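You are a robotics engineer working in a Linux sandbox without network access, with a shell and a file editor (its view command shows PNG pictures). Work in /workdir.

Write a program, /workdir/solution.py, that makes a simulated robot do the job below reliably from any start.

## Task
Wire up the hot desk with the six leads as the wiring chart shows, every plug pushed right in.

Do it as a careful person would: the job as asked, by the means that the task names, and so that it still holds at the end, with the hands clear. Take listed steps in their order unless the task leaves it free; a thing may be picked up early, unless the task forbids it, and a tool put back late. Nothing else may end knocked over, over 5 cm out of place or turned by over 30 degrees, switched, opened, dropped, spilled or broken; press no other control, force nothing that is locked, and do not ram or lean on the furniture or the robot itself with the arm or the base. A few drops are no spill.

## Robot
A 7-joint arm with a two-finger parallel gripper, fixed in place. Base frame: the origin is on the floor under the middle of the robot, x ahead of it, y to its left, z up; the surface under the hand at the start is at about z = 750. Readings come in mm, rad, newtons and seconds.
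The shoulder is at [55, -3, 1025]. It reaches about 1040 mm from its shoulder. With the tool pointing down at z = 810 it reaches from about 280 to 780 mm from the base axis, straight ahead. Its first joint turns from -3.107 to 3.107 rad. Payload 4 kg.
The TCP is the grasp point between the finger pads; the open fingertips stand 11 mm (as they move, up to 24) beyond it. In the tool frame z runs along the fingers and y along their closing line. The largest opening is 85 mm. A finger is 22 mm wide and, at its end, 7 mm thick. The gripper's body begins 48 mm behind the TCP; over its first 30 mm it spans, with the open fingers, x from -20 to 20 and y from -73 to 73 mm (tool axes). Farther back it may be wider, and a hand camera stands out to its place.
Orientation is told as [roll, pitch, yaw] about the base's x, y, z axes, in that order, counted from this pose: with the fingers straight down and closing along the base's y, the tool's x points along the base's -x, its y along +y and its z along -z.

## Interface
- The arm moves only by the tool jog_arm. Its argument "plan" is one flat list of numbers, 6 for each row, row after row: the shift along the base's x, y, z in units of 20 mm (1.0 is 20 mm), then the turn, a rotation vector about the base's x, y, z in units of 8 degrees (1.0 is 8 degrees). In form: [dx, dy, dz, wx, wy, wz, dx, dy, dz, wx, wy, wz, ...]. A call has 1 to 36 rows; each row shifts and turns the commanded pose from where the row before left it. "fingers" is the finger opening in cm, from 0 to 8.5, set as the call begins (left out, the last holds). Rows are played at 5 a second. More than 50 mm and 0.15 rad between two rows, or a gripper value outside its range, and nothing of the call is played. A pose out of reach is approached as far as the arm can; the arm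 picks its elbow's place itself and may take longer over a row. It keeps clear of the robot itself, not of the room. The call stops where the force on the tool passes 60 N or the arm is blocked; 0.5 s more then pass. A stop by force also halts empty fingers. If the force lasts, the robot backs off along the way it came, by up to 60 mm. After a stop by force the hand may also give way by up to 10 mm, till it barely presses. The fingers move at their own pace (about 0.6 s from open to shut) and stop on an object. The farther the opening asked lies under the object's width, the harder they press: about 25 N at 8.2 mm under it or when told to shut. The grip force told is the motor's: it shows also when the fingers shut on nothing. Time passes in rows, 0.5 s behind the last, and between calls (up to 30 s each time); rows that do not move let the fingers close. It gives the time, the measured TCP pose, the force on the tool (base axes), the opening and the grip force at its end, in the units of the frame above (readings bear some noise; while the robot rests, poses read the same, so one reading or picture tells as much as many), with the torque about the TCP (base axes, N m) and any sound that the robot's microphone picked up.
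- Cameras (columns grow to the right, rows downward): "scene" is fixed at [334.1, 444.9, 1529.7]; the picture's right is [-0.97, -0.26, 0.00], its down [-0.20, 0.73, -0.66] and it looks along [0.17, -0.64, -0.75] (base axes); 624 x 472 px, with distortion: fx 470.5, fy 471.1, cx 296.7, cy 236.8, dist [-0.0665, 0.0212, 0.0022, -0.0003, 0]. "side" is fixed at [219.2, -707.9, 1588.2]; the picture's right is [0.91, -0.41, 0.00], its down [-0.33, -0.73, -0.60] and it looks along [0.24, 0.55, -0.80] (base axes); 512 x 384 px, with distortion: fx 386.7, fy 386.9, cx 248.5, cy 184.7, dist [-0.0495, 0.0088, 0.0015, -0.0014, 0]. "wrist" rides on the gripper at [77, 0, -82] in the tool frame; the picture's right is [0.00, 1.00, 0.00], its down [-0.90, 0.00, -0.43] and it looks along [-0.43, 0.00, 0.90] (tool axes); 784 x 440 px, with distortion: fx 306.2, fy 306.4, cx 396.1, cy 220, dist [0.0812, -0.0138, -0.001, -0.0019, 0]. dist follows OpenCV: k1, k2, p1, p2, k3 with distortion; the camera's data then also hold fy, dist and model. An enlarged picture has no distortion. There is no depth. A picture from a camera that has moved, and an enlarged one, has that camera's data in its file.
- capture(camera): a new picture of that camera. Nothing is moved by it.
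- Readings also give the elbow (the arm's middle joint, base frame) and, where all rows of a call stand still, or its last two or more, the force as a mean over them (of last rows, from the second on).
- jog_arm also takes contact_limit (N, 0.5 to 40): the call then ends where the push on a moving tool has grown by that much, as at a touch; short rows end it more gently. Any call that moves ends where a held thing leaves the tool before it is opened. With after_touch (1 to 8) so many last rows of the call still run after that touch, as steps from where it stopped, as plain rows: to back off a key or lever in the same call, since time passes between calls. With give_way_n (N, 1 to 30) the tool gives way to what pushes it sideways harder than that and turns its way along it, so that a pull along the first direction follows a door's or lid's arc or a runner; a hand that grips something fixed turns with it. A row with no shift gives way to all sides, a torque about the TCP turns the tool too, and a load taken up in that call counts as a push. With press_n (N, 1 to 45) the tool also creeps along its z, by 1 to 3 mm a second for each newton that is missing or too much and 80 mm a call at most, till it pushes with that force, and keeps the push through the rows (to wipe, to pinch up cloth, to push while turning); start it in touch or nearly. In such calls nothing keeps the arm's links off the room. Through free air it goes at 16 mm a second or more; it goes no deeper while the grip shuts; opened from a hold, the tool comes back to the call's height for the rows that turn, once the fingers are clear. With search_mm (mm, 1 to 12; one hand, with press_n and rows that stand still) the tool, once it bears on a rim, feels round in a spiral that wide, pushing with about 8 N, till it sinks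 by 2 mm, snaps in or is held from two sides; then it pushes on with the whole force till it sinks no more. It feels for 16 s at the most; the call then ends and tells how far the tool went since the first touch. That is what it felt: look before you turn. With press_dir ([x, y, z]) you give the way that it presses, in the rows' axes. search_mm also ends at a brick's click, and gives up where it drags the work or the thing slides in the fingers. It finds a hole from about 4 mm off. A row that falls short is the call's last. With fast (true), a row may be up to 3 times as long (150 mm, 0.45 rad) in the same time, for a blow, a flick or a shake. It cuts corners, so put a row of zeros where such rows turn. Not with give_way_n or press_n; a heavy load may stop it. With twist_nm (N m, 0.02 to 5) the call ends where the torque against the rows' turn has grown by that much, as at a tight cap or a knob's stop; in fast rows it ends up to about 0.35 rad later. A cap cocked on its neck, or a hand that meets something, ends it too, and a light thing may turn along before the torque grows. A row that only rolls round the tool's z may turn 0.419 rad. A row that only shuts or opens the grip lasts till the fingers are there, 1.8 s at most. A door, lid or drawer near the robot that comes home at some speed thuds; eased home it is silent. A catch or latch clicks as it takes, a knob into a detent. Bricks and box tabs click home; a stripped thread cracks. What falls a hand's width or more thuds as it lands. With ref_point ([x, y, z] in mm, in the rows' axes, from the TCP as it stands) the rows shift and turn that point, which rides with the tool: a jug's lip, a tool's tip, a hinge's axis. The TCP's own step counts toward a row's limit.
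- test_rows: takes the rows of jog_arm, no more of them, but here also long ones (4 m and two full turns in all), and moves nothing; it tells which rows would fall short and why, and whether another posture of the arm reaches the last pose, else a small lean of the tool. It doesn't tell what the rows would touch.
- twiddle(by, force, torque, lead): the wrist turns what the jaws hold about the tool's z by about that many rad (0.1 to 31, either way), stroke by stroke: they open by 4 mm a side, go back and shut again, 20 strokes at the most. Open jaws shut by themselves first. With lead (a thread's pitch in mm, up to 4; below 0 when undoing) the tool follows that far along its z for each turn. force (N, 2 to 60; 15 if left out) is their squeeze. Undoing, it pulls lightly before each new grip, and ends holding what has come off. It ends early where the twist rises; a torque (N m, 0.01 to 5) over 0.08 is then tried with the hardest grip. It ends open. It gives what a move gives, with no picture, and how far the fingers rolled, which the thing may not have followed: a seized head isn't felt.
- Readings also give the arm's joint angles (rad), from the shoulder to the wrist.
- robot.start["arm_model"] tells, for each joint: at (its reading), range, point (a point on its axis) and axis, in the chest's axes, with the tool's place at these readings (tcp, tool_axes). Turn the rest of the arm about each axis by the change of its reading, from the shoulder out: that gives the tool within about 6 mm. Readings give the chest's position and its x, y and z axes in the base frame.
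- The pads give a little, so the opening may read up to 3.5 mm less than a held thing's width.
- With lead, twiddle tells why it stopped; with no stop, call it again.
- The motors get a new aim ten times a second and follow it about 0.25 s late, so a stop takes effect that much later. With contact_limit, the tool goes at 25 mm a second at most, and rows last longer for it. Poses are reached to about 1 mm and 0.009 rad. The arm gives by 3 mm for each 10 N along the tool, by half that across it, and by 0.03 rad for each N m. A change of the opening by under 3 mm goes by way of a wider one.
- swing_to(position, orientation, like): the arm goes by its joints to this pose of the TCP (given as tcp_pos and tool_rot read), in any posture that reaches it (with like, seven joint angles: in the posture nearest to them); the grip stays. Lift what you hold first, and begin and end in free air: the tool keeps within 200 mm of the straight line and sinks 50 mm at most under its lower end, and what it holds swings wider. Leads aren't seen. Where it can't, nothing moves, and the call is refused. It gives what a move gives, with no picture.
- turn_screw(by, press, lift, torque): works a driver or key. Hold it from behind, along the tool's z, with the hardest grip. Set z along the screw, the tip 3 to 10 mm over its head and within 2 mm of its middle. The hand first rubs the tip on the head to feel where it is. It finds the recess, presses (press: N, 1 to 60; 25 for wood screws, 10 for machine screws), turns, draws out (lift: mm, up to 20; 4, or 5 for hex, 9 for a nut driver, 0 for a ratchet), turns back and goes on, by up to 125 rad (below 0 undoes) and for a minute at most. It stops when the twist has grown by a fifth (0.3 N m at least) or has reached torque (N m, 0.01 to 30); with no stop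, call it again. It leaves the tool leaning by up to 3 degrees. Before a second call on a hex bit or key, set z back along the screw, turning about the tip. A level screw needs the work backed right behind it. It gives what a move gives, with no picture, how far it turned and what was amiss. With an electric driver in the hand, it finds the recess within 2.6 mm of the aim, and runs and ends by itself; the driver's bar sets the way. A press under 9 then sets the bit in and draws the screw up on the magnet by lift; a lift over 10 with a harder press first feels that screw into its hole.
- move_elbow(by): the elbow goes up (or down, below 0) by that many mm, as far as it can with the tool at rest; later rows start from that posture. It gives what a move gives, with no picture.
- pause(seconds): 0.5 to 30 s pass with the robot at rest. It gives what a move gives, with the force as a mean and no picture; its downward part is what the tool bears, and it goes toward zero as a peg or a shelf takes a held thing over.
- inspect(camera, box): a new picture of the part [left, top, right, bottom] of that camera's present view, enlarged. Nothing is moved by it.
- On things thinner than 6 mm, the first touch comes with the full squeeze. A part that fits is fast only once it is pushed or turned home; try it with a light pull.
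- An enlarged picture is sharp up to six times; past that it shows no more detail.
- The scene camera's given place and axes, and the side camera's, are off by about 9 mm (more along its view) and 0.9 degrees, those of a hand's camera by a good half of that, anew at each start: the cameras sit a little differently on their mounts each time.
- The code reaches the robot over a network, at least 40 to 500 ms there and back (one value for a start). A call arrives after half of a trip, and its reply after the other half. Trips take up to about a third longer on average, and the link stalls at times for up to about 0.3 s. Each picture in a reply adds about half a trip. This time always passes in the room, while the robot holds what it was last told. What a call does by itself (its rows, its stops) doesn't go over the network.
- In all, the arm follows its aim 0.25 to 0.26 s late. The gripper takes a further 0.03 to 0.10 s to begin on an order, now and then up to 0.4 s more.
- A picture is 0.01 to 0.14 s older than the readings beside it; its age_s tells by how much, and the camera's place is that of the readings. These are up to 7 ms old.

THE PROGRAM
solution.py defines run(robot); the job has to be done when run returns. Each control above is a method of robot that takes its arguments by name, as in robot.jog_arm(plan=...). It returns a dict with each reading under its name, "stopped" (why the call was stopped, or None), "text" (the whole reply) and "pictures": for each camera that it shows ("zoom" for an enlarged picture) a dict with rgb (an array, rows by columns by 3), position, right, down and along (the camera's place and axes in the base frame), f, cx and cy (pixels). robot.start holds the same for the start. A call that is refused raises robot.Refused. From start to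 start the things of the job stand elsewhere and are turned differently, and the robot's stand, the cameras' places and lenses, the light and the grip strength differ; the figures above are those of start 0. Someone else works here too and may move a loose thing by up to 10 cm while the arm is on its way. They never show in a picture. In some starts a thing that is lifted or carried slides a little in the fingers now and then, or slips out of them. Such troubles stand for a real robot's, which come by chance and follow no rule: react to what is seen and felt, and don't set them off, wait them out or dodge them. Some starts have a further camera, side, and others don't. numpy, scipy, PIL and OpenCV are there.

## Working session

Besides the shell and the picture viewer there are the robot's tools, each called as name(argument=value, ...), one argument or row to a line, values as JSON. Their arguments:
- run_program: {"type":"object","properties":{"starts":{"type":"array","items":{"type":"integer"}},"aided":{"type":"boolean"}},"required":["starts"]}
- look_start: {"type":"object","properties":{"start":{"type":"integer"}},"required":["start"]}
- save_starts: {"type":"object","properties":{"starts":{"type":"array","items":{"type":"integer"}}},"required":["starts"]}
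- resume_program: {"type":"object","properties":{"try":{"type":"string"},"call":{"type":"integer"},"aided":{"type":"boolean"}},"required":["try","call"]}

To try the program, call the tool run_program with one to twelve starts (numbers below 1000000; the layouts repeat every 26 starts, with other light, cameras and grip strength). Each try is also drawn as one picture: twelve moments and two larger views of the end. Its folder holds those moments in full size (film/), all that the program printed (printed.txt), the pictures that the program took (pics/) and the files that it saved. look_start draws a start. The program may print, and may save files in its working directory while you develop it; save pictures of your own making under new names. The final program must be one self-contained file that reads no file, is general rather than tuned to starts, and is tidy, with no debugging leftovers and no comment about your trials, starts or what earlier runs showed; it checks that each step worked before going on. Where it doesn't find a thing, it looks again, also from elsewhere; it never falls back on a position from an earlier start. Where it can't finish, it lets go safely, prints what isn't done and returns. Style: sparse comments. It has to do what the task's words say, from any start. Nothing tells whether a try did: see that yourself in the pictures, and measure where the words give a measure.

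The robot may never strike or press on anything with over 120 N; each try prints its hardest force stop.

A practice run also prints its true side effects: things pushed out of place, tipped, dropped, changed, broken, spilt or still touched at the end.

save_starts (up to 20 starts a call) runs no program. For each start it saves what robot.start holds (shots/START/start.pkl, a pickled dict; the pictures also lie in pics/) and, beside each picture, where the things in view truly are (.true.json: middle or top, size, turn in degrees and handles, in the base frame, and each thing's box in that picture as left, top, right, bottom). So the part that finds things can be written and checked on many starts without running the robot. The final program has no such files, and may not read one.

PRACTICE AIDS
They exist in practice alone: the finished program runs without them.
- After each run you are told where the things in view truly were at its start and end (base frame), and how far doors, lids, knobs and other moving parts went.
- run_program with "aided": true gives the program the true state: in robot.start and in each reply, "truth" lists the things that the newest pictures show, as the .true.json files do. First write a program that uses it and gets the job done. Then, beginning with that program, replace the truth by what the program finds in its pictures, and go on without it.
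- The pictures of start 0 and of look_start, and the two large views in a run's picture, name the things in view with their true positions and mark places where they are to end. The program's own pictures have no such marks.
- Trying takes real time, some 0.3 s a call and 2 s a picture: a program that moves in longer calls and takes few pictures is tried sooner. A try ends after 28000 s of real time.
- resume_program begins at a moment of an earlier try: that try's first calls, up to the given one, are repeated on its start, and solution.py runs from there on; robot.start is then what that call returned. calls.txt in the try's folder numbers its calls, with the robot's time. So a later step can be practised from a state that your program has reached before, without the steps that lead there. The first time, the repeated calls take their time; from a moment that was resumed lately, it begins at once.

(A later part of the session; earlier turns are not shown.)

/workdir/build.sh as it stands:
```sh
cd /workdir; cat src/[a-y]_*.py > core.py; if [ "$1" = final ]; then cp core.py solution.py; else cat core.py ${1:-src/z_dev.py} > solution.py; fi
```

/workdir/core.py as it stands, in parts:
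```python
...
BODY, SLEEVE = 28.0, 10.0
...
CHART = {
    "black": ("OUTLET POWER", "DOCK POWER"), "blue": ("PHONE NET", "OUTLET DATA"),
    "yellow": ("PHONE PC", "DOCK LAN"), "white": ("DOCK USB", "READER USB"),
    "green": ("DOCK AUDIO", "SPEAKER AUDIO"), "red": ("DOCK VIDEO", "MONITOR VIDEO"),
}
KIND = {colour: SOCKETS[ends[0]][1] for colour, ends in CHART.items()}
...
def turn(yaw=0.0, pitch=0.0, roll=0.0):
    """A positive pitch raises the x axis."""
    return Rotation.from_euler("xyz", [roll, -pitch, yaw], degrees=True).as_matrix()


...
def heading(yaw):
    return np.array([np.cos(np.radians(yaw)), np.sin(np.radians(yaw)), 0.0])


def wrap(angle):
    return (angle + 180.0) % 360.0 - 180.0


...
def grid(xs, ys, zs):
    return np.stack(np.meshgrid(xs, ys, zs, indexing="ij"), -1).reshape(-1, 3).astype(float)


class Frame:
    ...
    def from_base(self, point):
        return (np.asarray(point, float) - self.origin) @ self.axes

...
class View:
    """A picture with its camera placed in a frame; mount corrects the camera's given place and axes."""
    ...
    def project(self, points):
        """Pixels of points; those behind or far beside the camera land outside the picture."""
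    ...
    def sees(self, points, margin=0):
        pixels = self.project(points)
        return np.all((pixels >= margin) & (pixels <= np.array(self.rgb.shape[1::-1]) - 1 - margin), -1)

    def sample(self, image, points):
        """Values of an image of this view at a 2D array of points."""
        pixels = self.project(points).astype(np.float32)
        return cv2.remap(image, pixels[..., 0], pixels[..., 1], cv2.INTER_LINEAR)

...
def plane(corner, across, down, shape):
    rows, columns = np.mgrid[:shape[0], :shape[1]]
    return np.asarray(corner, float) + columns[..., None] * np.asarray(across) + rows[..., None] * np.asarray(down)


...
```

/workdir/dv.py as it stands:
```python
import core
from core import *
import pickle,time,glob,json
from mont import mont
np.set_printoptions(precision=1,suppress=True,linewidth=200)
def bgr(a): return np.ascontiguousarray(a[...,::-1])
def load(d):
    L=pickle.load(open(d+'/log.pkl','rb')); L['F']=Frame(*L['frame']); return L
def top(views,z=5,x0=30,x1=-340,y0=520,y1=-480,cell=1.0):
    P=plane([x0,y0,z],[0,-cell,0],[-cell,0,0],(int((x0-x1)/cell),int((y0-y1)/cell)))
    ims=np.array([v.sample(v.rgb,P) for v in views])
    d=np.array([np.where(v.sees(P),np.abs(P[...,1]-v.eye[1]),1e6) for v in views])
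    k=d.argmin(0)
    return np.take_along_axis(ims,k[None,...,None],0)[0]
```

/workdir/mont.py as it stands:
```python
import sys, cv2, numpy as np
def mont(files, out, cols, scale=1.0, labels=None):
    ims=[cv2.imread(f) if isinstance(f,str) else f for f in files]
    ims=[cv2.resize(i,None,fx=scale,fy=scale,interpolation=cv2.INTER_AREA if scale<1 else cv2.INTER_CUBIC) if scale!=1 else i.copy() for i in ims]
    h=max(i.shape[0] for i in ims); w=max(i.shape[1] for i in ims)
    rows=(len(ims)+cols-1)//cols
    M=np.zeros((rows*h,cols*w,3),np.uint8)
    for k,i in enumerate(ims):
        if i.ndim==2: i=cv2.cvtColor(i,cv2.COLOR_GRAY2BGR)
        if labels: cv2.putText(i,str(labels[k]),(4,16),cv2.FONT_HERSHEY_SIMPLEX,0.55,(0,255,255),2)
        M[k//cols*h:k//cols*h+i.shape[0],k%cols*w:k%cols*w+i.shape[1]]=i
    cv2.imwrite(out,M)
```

View /workdir/v/s.png

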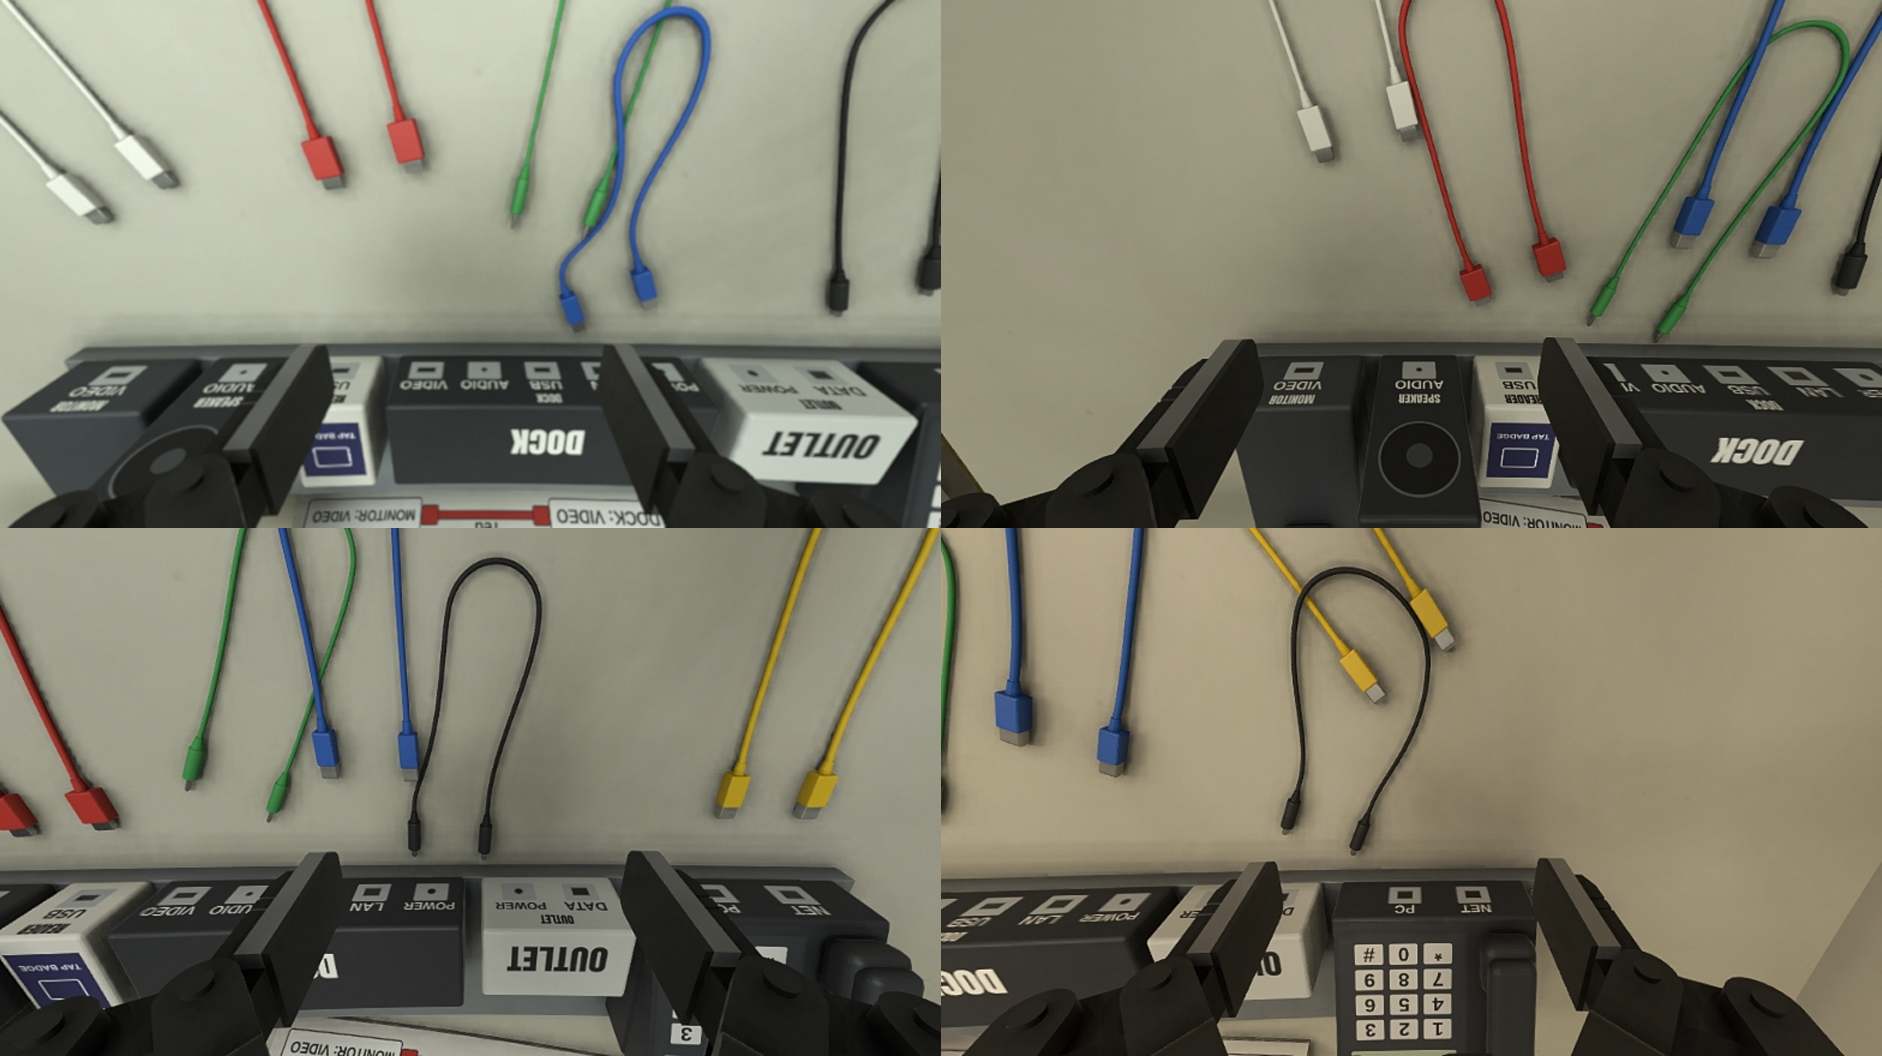

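```bash
cd /workdir && cat > src/c_leads.py <<'E'

# ---------------------------------------------------------------- the leads on the desk

Plug = namedtuple("Plug", "colour centre yaw score")
DESK_FRONT, DESK_BACK, DESK_RIGHT, DESK_LEFT = -320.0, -6.0, -540.0, 580.0


def desk_colour(view):
    """What the bare desk would look like at each pixel."""
    points = grid(np.arange(-300, -10, 6), np.arange(DESK_RIGHT, DESK_LEFT, 6), [0])
    columns, rows = view.project(points[view.sees(points)]).astype(int).T
    seen = view.rgb[rows, columns].astype(np.float32)
    seen = seen[seen.mean(1) > 0.6 * np.percentile(seen.mean(1), 80)]
    small = cv2.resize(view.rgb, None, fx=0.25, fy=0.25, interpolation=cv2.INTER_AREA).astype(np.float32) + 1
    desk = np.broadcast_to(np.median(seen, 0), small.shape)
    for slack in (0.4, 0.2, 0.12, 0.08):
        off = np.log(small / desk)
        bare = ((np.abs(off.mean(2)) < slack) & (np.ptp(off, axis=2) < 0.15)).astype(np.float32)[..., None] + 1e-4
        blend = np.where(bare > 0.5, small, desk) * bare
        desk = cv2.GaussianBlur(blend, (0, 0), 6) / cv2.GaussianBlur(bare, (0, 0), 6)[..., None]
    return cv2.resize(desk, view.rgb.shape[1::-1])


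def tints(ratio):
    """For each lead, how much of its colour (0 to 1) is in a picture divided by the desk's colour."""
    r, g, b = np.moveaxis(ratio, -1, 0)
    top = ratio.max(-1)
    level = np.maximum(top, 0.45)
    maps = {"red": (r - np.maximum(g, b)) / level / 0.6, "green": (g - np.maximum(r, b)) / level / 0.37,
            "blue": (b - np.maximum(r, g)) / level / 0.43, "yellow": (np.minimum(r, g) - b) / level / 0.58,
            "white": (ratio.min(-1) - 1.04) / 0.17}
    maps["black"] = (0.74 - top) / 0.3 - 4 * np.clip(np.ptp(ratio, axis=-1) - 0.1, 0, 1)
    return {colour: np.clip(tint * 1.15 - 0.15, 0, 1).astype(np.float32) for colour, tint in maps.items()}


def plug_stencil(kind, yaw, cell):
    """Weights that sum a top view of a lead's colour to about 1 on a plug's body and to much less elsewhere."""
    n = int(36 / cell)
    ahead, left = np.moveaxis(plane([-n * cell, -n * cell, 0], [0, cell, 0], [cell, 0, 0], (2 * n + 1,) * 2)
                              @ turn(yaw), -1, 0)[:2]

    def patch(x0, x1, y0, y1):
        soft = [np.clip(d / cell + 0.5, 0, 1) for d in (ahead - x0, x1 - ahead, abs(left) - y0, y1 - abs(left))]
        weights = np.prod(soft, 0)
        return weights / weights.sum()

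    half, side = BODY / 2, kind.width / 2
    return (0.8 * patch(-half, half, -9, side) + 0.2 * patch(-half - 14, -half, -9, 2)
            - 0.5 * patch(-half, half, side, side + 6) - 0.35 * patch(half, half + 10, -9, side)
            - 0.15 * patch(-half - 14, -half, 4.5, side + 4)).astype(np.float32)


class Survey:
    """The desk in front of the rail as several views of the hand camera show it."""

    def __init__(self, views):
        self.views = views
        self.tints = [tints(view.rgb / desk_colour(view)) for view in views]

    def shown(self, colours, points):
        """How surely a 2D array of points is filled with these colours: the least that any view shows."""
        least, count = np.ones(points.shape[:2], np.float32), 0
        for view, maps in zip(self.views, self.tints):
            seen = view.sees(points) & (np.abs(points[..., 1] - view.eye[1]) < 1.15 * view.eye[2])
            tint = np.max([view.sample(maps[colour], points) for colour in colours], 0)
            least, count = np.where(seen, np.minimum(least, tint), least), count + seen
        return least * (count > 0)

    def match(self, colour, low, high, cell, yaws):
        """Scores and best yaws for a plug's centre on a grid between two corners."""
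        kind, n = KIND[colour], int(36 / cell)
        corner = np.array([*low, kind.height * (0.9 if colour == "white" else 0.55)])
        shape = np.round((np.array(high) - low) / cell).astype(int) + 2 * n + 1
        points = plane(corner - [n * cell, n * cell, 0], [0, cell, 0], [cell, 0, 0], shape)
        top = self.shown([colour], points) * (points[..., 0] < DESK_BACK)
        scores = np.array([cv2.matchTemplate(top, plug_stencil(kind, yaw, cell), cv2.TM_CCORR) for yaw in yaws])
        return scores.max(0), yaws[scores.argmax(0)]

    def refine(self, plug, reach=5.0, swing=14):
        low, cell = plug.centre[:2] - reach, 0.5
        score, yaw = self.match(plug.colour, low, low + 2 * reach, cell, plug.yaw + np.arange(-swing, swing + 1, 1.0))
        best = np.unravel_index(score.argmax(), score.shape)
        return Plug(plug.colour, np.r_[low + np.array(best) * cell, plug.centre[2]], wrap(yaw[best]), score[best])

    def plugs(self, colour, most):
        """The best of a lead's plugs that lie on the desk, left one first."""
        low, cell, found = np.array([DESK_FRONT, DESK_RIGHT]), 2.0, []
        score, yaw = self.match(colour, low, (DESK_BACK, DESK_LEFT), cell, np.arange(-180, 180, 10.0))
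        for _ in range(most + 2):
            i, j = np.unravel_index(score.argmax(), score.shape)
            centre = np.r_[low + [i * cell, j * cell], KIND[colour].height / 2]
            plug = self.refine(Plug(colour, centre, yaw[i, j], 0))
            if all(np.linalg.norm(plug.centre - other.centre) > 9 for other in found):
                found.append(plug)
            rows, columns = np.indices(score.shape)
            ahead, left = (np.stack([rows - i, columns - j], -1) * cell @ turn(plug.yaw)[:2, :2]).transpose(2, 0, 1)
            score[(abs(ahead) < 30) & (abs(left) < 10)] = -1
        found = sorted(found, key=lambda plug: -plug.score)
        DBG[colour] = [round(float(p.score), 2) for p in found]
        return sorted((plug for plug in found[:most] if plug.score > 0.45), key=lambda plug: -plug.centre[1])
DBG = {}
E
bash build.sh; cat > t7.py <<'E'
from dv import *
E={}
ims=[]
for d in sorted(glob.glob('runs/013_*')):
    if '17' in d: continue
    L=load(d); V=[View(p,L['F'],L['mount']) for p in L['survey']]
    t=time.time(); S=Survey(V); t1=time.time()-t
    T={(x['name'],tuple(x['centre'])):x for T in L['truth'] for x in T if x['name'].endswith('plug')}
    out=[]
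    for c in CHART:
        for p in S.plugs(c,2):
            cand=[x for x in T.values() if x['name'].startswith(c)]
            if not cand: continue
            x=min(cand,key=lambda x:np.linalg.norm(L['F'].from_base(x['centre'])-p.centre))
            yaw=x['yaw']+90-L['F'].yaw
            e=(p.centre-L['F'].from_base(x['centre'])+heading(yaw)*(KIND[c].tip-10)/2)@turn(yaw)
            E.setdefault(c,[]).append([e[0],e[1],wrap(p.yaw-yaw)])
    print(d[9:],round(t1,1),round(time.time()-t,1),DBG)
    if d[-2:] in ('t5','20'):
        P=plane([30,520,3],[0,-1,0],[-1,0,0],(330,1000))
        col=dict(black=(128,128,128),blue=(255,80,0),yellow=(0,255,255),white=(255,255,255),green=(0,255,0),red=(0,0,255))
        ims.append(np.clip(sum(S.shown([c],P)[...,None]*np.array(col[c]) for c in CHART),0,255).astype(np.uint8))
for c,e in E.items(): e=np.array(e); print(c,len(e),e.mean(0),e.std(0),np.abs(e).max(0))
mont(ims,'v/t.png',1,1.3)
E
python3 t7.py
```

```text
start10 0.5 8.7 {'black': [0.9, 0.89, 0.54, 0.36], 'blue': [0.87, 0.87, 0.48, 0.45], 'yellow': [0.8, 0.74, 0.49, 0.43], 'white': [0.71, 0.7], 'green': [0.86, 0.86, 0.55, 0.52], 'red': [0.89, 0.89, 0.51]}
start13 0.5 6.7 {'black': [0.9, 0.9, 0.52, 0.5], 'blue': [0.89, 0.86, 0.48, 0.47], 'yellow': [0.76, 0.67, 0.5, 0.48], 'white': [0.74, 0.74, 0.47, 0.47], 'green': [0.89, 0.89, 0.55, 0.51], 'red': [0.9, 0.9]}
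start19 0.5 7.2 {'black': [0.84, 0.78, 0.46, 0.44], 'blue': [0.88, 0.88, 0.5, 0.46], 'yellow': [0.85, 0.8, 0.46, 0.43], 'white': [0.73, 0.51, 0.41], 'green': [0.87, 0.87, 0.54, 0.54], 'red': [0.89, 0.88, 0.37]}
start20 0.6 8.0 {'black': [0.85, 0.85, 0.6, 0.56], 'blue': [0.86, 0.85, 0.48, 0.43], 'yellow': [0.85, 0.82, 0.45, 0.45], 'white': [0.75, 0.74, 0.45, 0.42], 'green': [0.84, 0.83, 0.51, 0.44], 'red': [0.88, 0.86]}
start23 0.5 7.7 {'black': [0.89, 0.88, 0.49, 0.47], 'blue': [0.89, 0.86, 0.5, 0.47], 'yellow': [0.81, 0.73, 0.49, 0.44], 'white': [0.74, 0.58, 0.45], 'green': [0.84, 0.81, 0.55, 0.49], 'red': [0.86, 0.86, 0.41]}
start24 0.5 8.0 {'black': [0.85, 0.83, 0.43, 0.39], 'blue': [0.87, 0.85, 0.51, 0.48], 'yellow': [0.85, 0.81, 0.43, 0.41], 'white': [0.74, 0.67, 0.42, 0.41], 'green': [0.88, 0.88, 0.55, 0.54], 'red': [0.87, 0.86]}
start4 0.5 7.0 {'black': [0.87, 0.87, 0.53, 0.45], 'blue': [0.9, 0.89, 0.46, 0.45], 'yellow': [0.83, 0.81, 0.44, 0.44], 'white': [0.75, 0.69, 0.44], 'green': [0.86, 0.85, 0.52, 0.48], 'red': [0.87, 0.85]}
start5 0.5 7.2 {'black': [0.88, 0.87, 0.54, 0.5], 'blue': [0.86, 0.85, 0.45, 0.44], 'yellow': [0.82, 0.82, 0.51, 0.49], 'white': [0.71, 0.7, 0.45, 0.44], 'green': [0.82, 0.81, 0.45, 0.44], 'red': [0.88, 0.85]}
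start8 0.5 7.7 {'black': [0.9, 0.89, 0.53, 0.45], 'blue': [0.9, 0.87, 0.47, 0.45], 'yellow': [0.87, 0.79, 0.51, 0.4], 'white': [0.78, 0.74, 0.47, 0.46], 'green': [0.87, 0.87, 0.49, 0.48], 'red': [0.87, 0.87]}
black 18 [2.8 0.4 0.2] [1.8 0.7 0.5] [8.6 1.6 1. ]
blue 18 [ 1. -0. -0.] [0.7 0.7 0.9] [2.6 1.6 2. ]
yellow 18 [1.5 0.4 0.9] [1.6 0.8 1.4] [5.4 1.6 4. ]
white 18 [ 0.3  0.1 -1. ] [0.7 0.7 0.7] [2.  1.3 2. ]
green 18 [ 1.4  0.1 -0. ] [0.8 0.6 0.5] [3.2 1.6 1. ]
```

View /workdir/v/t.png

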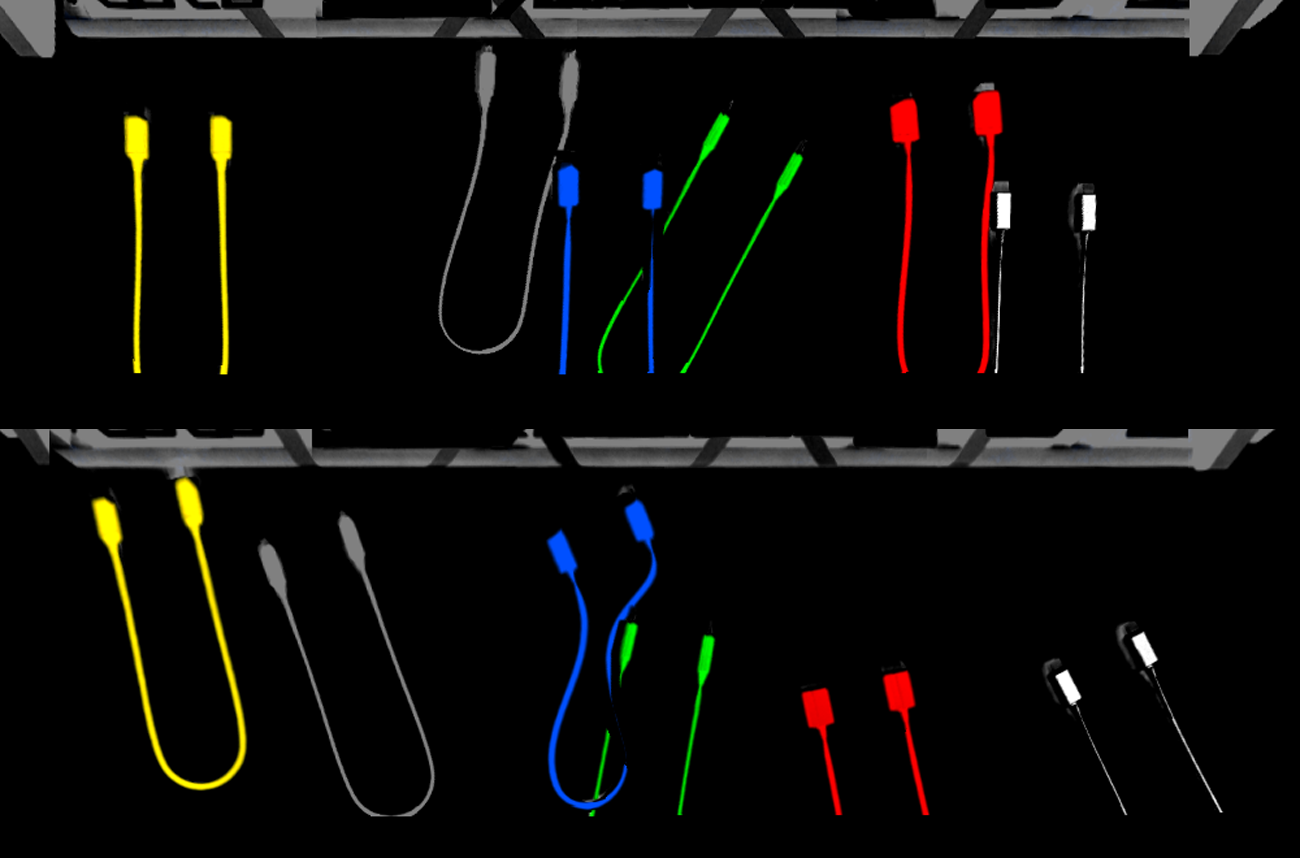

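```bash
cd /workdir && python3 - <<'E'
s=open('src/c_leads.py').read()
a=s.index('def plug_stencil'); b=s.index('class Survey')
s=s[:a]+'''def plug_stencil(kind, yaw, cell, slant):
    """Weights that sum a top view of a lead's colour to about 1 on a plug's body and to much less elsewhere.

    slant is how far the plug's height drags its outline out, lengthwise and crosswise."""
    n = int(40 / cell)
    ahead, left = np.moveaxis(plane([-n * cell, -n * cell, 0], [0, cell, 0], [cell, 0, 0], (2 * n + 1,) * 2)
                              @ turn(yaw), -1, 0)[:2]

    def patch(x0, x1, y0, y1):
        soft = [np.clip(d / cell + 0.5, 0, 1) for d in (ahead - x0, x1 - ahead, abs(left) - y0, y1 - abs(left))]
        weights = np.prod(soft, 0)
        return weights / weights.sum()

    half, side = np.array([BODY, kind.width]) / 2 + slant * ((0.6, 0.3) if kind.round else (0.7, 0.8))
    return (0.25 * patch(-half, half, -9, 2.5) + 0.6 * patch(-half, half, 2.5, side)
            + 0.15 * patch(-half - 14, -half, -9, 2) - 0.4 * patch(-half, half, side, side + 6)
            - 0.1 * patch(half, half + 10, -9, 3) - 0.25 * patch(half, half + 10, 3, side + 1)
            - 0.15 * patch(-half - 12, -half, 4.5, side + 4)).astype(np.float32)


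'''+s[b:]
s=s.replace('''    def match(self, colour, low, high, cell, yaws):''','''    def match(self, colour, low, high, cell, yaws, slant=np.zeros(2)):''').replace('int(36 / cell)','int(40 / cell)').replace('plug_stencil(kind, yaw, cell), cv2.TM_CCORR) for yaw in yaws])','plug_stencil(kind, yaw, cell, slant), cv2.TM_CCORR)\n                           for yaw in yaws])')
s=s.replace('''        score, yaw = self.match(plug.colour, low, low + 2 * reach, cell, plug.yaw + np.arange(-swing, swing + 1, 1.0))
''','''        rays = np.array([view.eye - plug.centre for view in self.views]) @ turn(plug.yaw)
        slant = np.abs(rays[:, :2] / rays[:, 2:]).min(0) * plug.centre[2] * (plug.colour != "white")
        yaws = plug.yaw + np.arange(-swing, swing + 1, 1.5)
        score, yaw = self.match(plug.colour, low, low + 2 * reach, cell, yaws, slant)
''').replace('swing=14','swing=12').replace('(0.74 - top) / 0.3','(0.68 - top) / 0.2').replace('(ratio.min(-1) - 1.04) / 0.17','(ratio.min(-1) - 1.02) / 0.15').replace('* (0.9 if colour == "white" else 0.55)','* (0.95 if colour == "white" else 0.5)')
open('src/c_leads.py','w').write(s)
E
bash build.sh; cat > t7.py <<'E'
from dv import *
E={};E2={}
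ims=[]
for d in sorted(glob.glob('runs/013_*')):
    if '17' in d: continue
    L=load(d); V=[View(p,L['F'],L['mount']) for p in L['survey']]
    t=time.time(); S=Survey(V); t1=time.time()-t
    C=[Survey([View(p,L['F'],L['mount'])]) for p in L['cal']]
    T={(x['name'],tuple(x['centre'])):x for T in L['truth'] for x in T if x['name'].endswith('plug')}
    out=[]
    for c in CHART:
        for p in S.plugs(c,2):
            cand=[x for x in T.values() if x['name'].startswith(c)]
            if not cand: continue
            x=min(cand,key=lambda x:np.linalg.norm(L['F'].from_base(x['centre'])-p.centre))
            yaw=x['yaw']+90-L['F'].yaw
            def err(p):
                e=(p.centre-L['F'].from_base(x['centre'])+heading(yaw)*(KIND[c].tip-10)/2)@turn(yaw)
                return [e[0],e[1],wrap(p.yaw-yaw),p.score*10]
            E.setdefault(c,[]).append(err(p))
            for s in C:
                v=s.views[0]; uv=v.project(p.centre)
                if 250<uv[0]<540 and 60<uv[1]<225: E2.setdefault(c,[]).append(err(s.refine(p)))
    print(d[9:],round(t1,1),round(time.time()-t,1),DBG)
    if d[-2:] in ('19','23'):
        ims+= [bgr(V[0].rgb),(S.tints[0]['white']*255).astype(np.uint8)]
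for EE in (E,E2):
  for c,e in EE.items(): e=np.array(e); print(c,len(e),e.mean(0),e.std(0),np.abs(e).max(0),e[:,3].min().round(1))
mont(ims,'v/t.png',2,0.9)
E
python3 t7.py
```

```text
start10 0.6 9.4 {'black': [0.91, 0.88, 0.49, 0.34], 'blue': [0.9, 0.88, 0.41, 0.41], 'yellow': [0.86, 0.86, 0.4, 0.34], 'white': [0.76, 0.75], 'green': [0.81, 0.8, 0.46, 0.46], 'red': [0.91, 0.9]}
start13 0.6 9.8 {'black': [0.92, 0.9, 0.52, 0.48], 'blue': [0.9, 0.88, 0.43, 0.4], 'yellow': [0.87, 0.86, 0.4], 'white': [0.78, 0.78, 0.47], 'green': [0.86, 0.84, 0.51, 0.47], 'red': [0.93, 0.91]}
start19 0.7 9.7 {'black': [0.87, 0.82, 0.44, 0.37], 'blue': [0.9, 0.89, 0.42, 0.39], 'yellow': [0.88, 0.86, 0.38, 0.37], 'white': [0.77, 0.69], 'green': [0.84, 0.82, 0.46, 0.42], 'red': [0.91, 0.9]}
start20 0.5 7.7 {'black': [0.86, 0.85, 0.56, 0.48], 'blue': [0.89, 0.87, 0.43, 0.4], 'yellow': [0.86, 0.86, 0.42, 0.42], 'white': [0.8, 0.78], 'green': [0.81, 0.8, 0.45, 0.4], 'red': [0.91, 0.9]}
start23 0.5 7.0 {'black': [0.91, 0.9, 0.42, 0.42], 'blue': [0.9, 0.89, 0.48, 0.38], 'yellow': [0.84, 0.84, 0.44, 0.36], 'white': [0.79, 0.71], 'green': [0.79, 0.78, 0.42, 0.4], 'red': [0.89, 0.88]}
start24 0.5 8.1 {'black': [0.88, 0.85, 0.43, 0.38], 'blue': [0.89, 0.88, 0.44, 0.4], 'yellow': [0.88, 0.82, 0.39, 0.37], 'white': [0.79, 0.76], 'green': [0.86, 0.85, 0.47, 0.46], 'red': [0.9, 0.9]}
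start4 0.5 9.0 {'black': [0.9, 0.89, 0.49, 0.36], 'blue': [0.91, 0.91, 0.41, 0.36], 'yellow': [0.84, 0.84, 0.41, 0.34], 'white': [0.77, 0.75], 'green': [0.86, 0.83, 0.44, 0.43], 'red': [0.91, 0.9]}
start5 0.6 8.0 {'black': [0.87, 0.84, 0.49, 0.45], 'blue': [0.88, 0.87, 0.48, 0.38], 'yellow': [0.84, 0.84, 0.44, 0.44], 'white': [0.77, 0.77], 'green': [0.78, 0.77, 0.39, 0.37], 'red': [0.9, 0.87]}
start8 0.5 9.1 {'black': [0.9, 0.88, 0.47, 0.44], 'blue': [0.92, 0.91, 0.43, 0.36], 'yellow': [0.89, 0.8, 0.46, 0.33], 'white': [0.82, 0.77, 0.45, 0.45], 'green': [0.85, 0.84, 0.44, 0.44], 'red': [0.91, 0.91]}
black 18 [2.1 0.4 0.1 8.8] [1.3 0.7 0.8 0.2] [5.6 1.6 1.5 9.2] 8.2
blue 18 [ 0.3 -0.  -0.1  8.9] [0.5 0.7 0.8 0.1] [1.1 1.6 2.  9.2] 8.7
yellow 18 [0.8 0.7 1.2 8.5] [1.1 0.6 0.9 0.2] [2.9 1.6 2.5 8.9] 8.0
white 18 [ 0.   0.2 -1.2  7.7] [0.5 0.6 0.7 0.3] [1.  1.6 2.5 8.2] 6.9
green 18 [ 0.6  0.1 -0.1  8.2] [0.7 0.7 0.6 0.3] [1.7 1.7 1.  8.6] 7.7
black 6 [ 1.5  1.3 -0.3  8.3] [0.9 0.6 1.4 0.2] [2.5 2.2 3.  8.8] 8.1
yellow 6 [2.2 1.1 1.6 9. ] [0.8 0.5 0.7 0.1] [3.1 1.8 2.5 9.1] 8.8
white 8 [-0.6  0.3 -2.4  6.2] [0.5 0.7 1.8 2.8] [1.5 1.2 6.5 8.7] 1.2
blue 12 [ 1.2 -0.2 -0.4  9.3] [0.8 0.9 1.3 0.1] [3.  2.1 3.  9.4] 9.0
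green 5 [ 0.9 -0.   0.1  8.8] [0.5 0.4 0.5 0.2] [1.4 0.6 1.  9.1] 8.6
```

View /workdir/v/t.png

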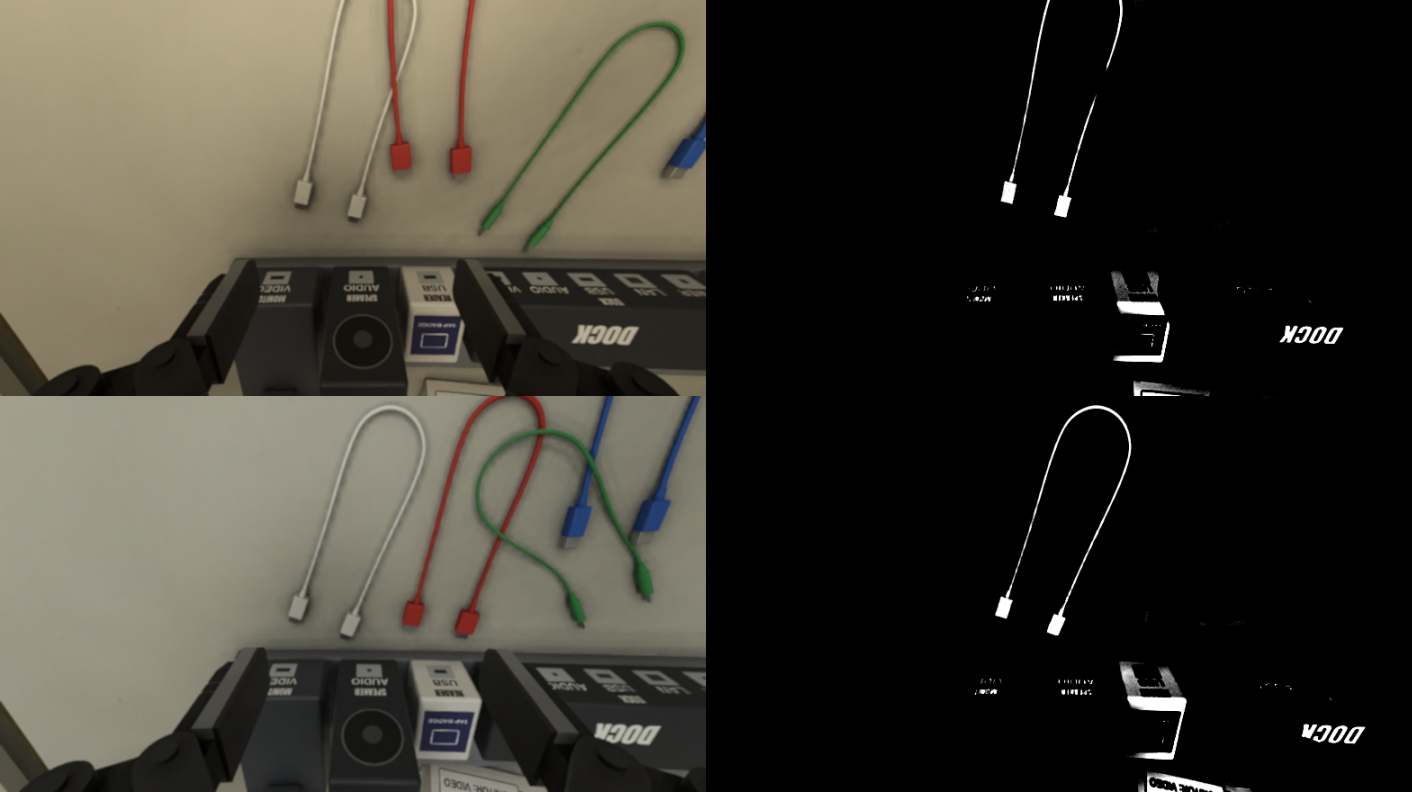

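```bash
cd /workdir && cat > t8.py <<'E'
from dv import *
ims=[]
for d in sorted(glob.glob('runs/013_*')):
    if '17' in d: continue
    L=load(d); V=[View(p,L['F'],L['mount']) for p in L['survey']]
    S=Survey(V)
    C=[Survey([View(p,L['F'],L['mount'])]) for p in L['cal'][4:]]
    for p in S.plugs('white',2):
        for s in C:
            v=s.views[0]; uv=v.project(p.centre)
            if 250<uv[0]<540 and 60<uv[1]<225:
                sc=s.refine(p).score
                if sc<0.7: print(d,sc); ims+=[bgr(v.rgb),bgr(desk_colour(v).astype(np.uint8)),(s.tints[0]['white']*255).astype(np.uint8)]
mont(ims,'v/t.png',3,0.6)
E
python3 t8.py
```

```text
runs/013_start20 0.18070129
runs/013_start20 0.12370554
runs/013_start4 0.64554065
```

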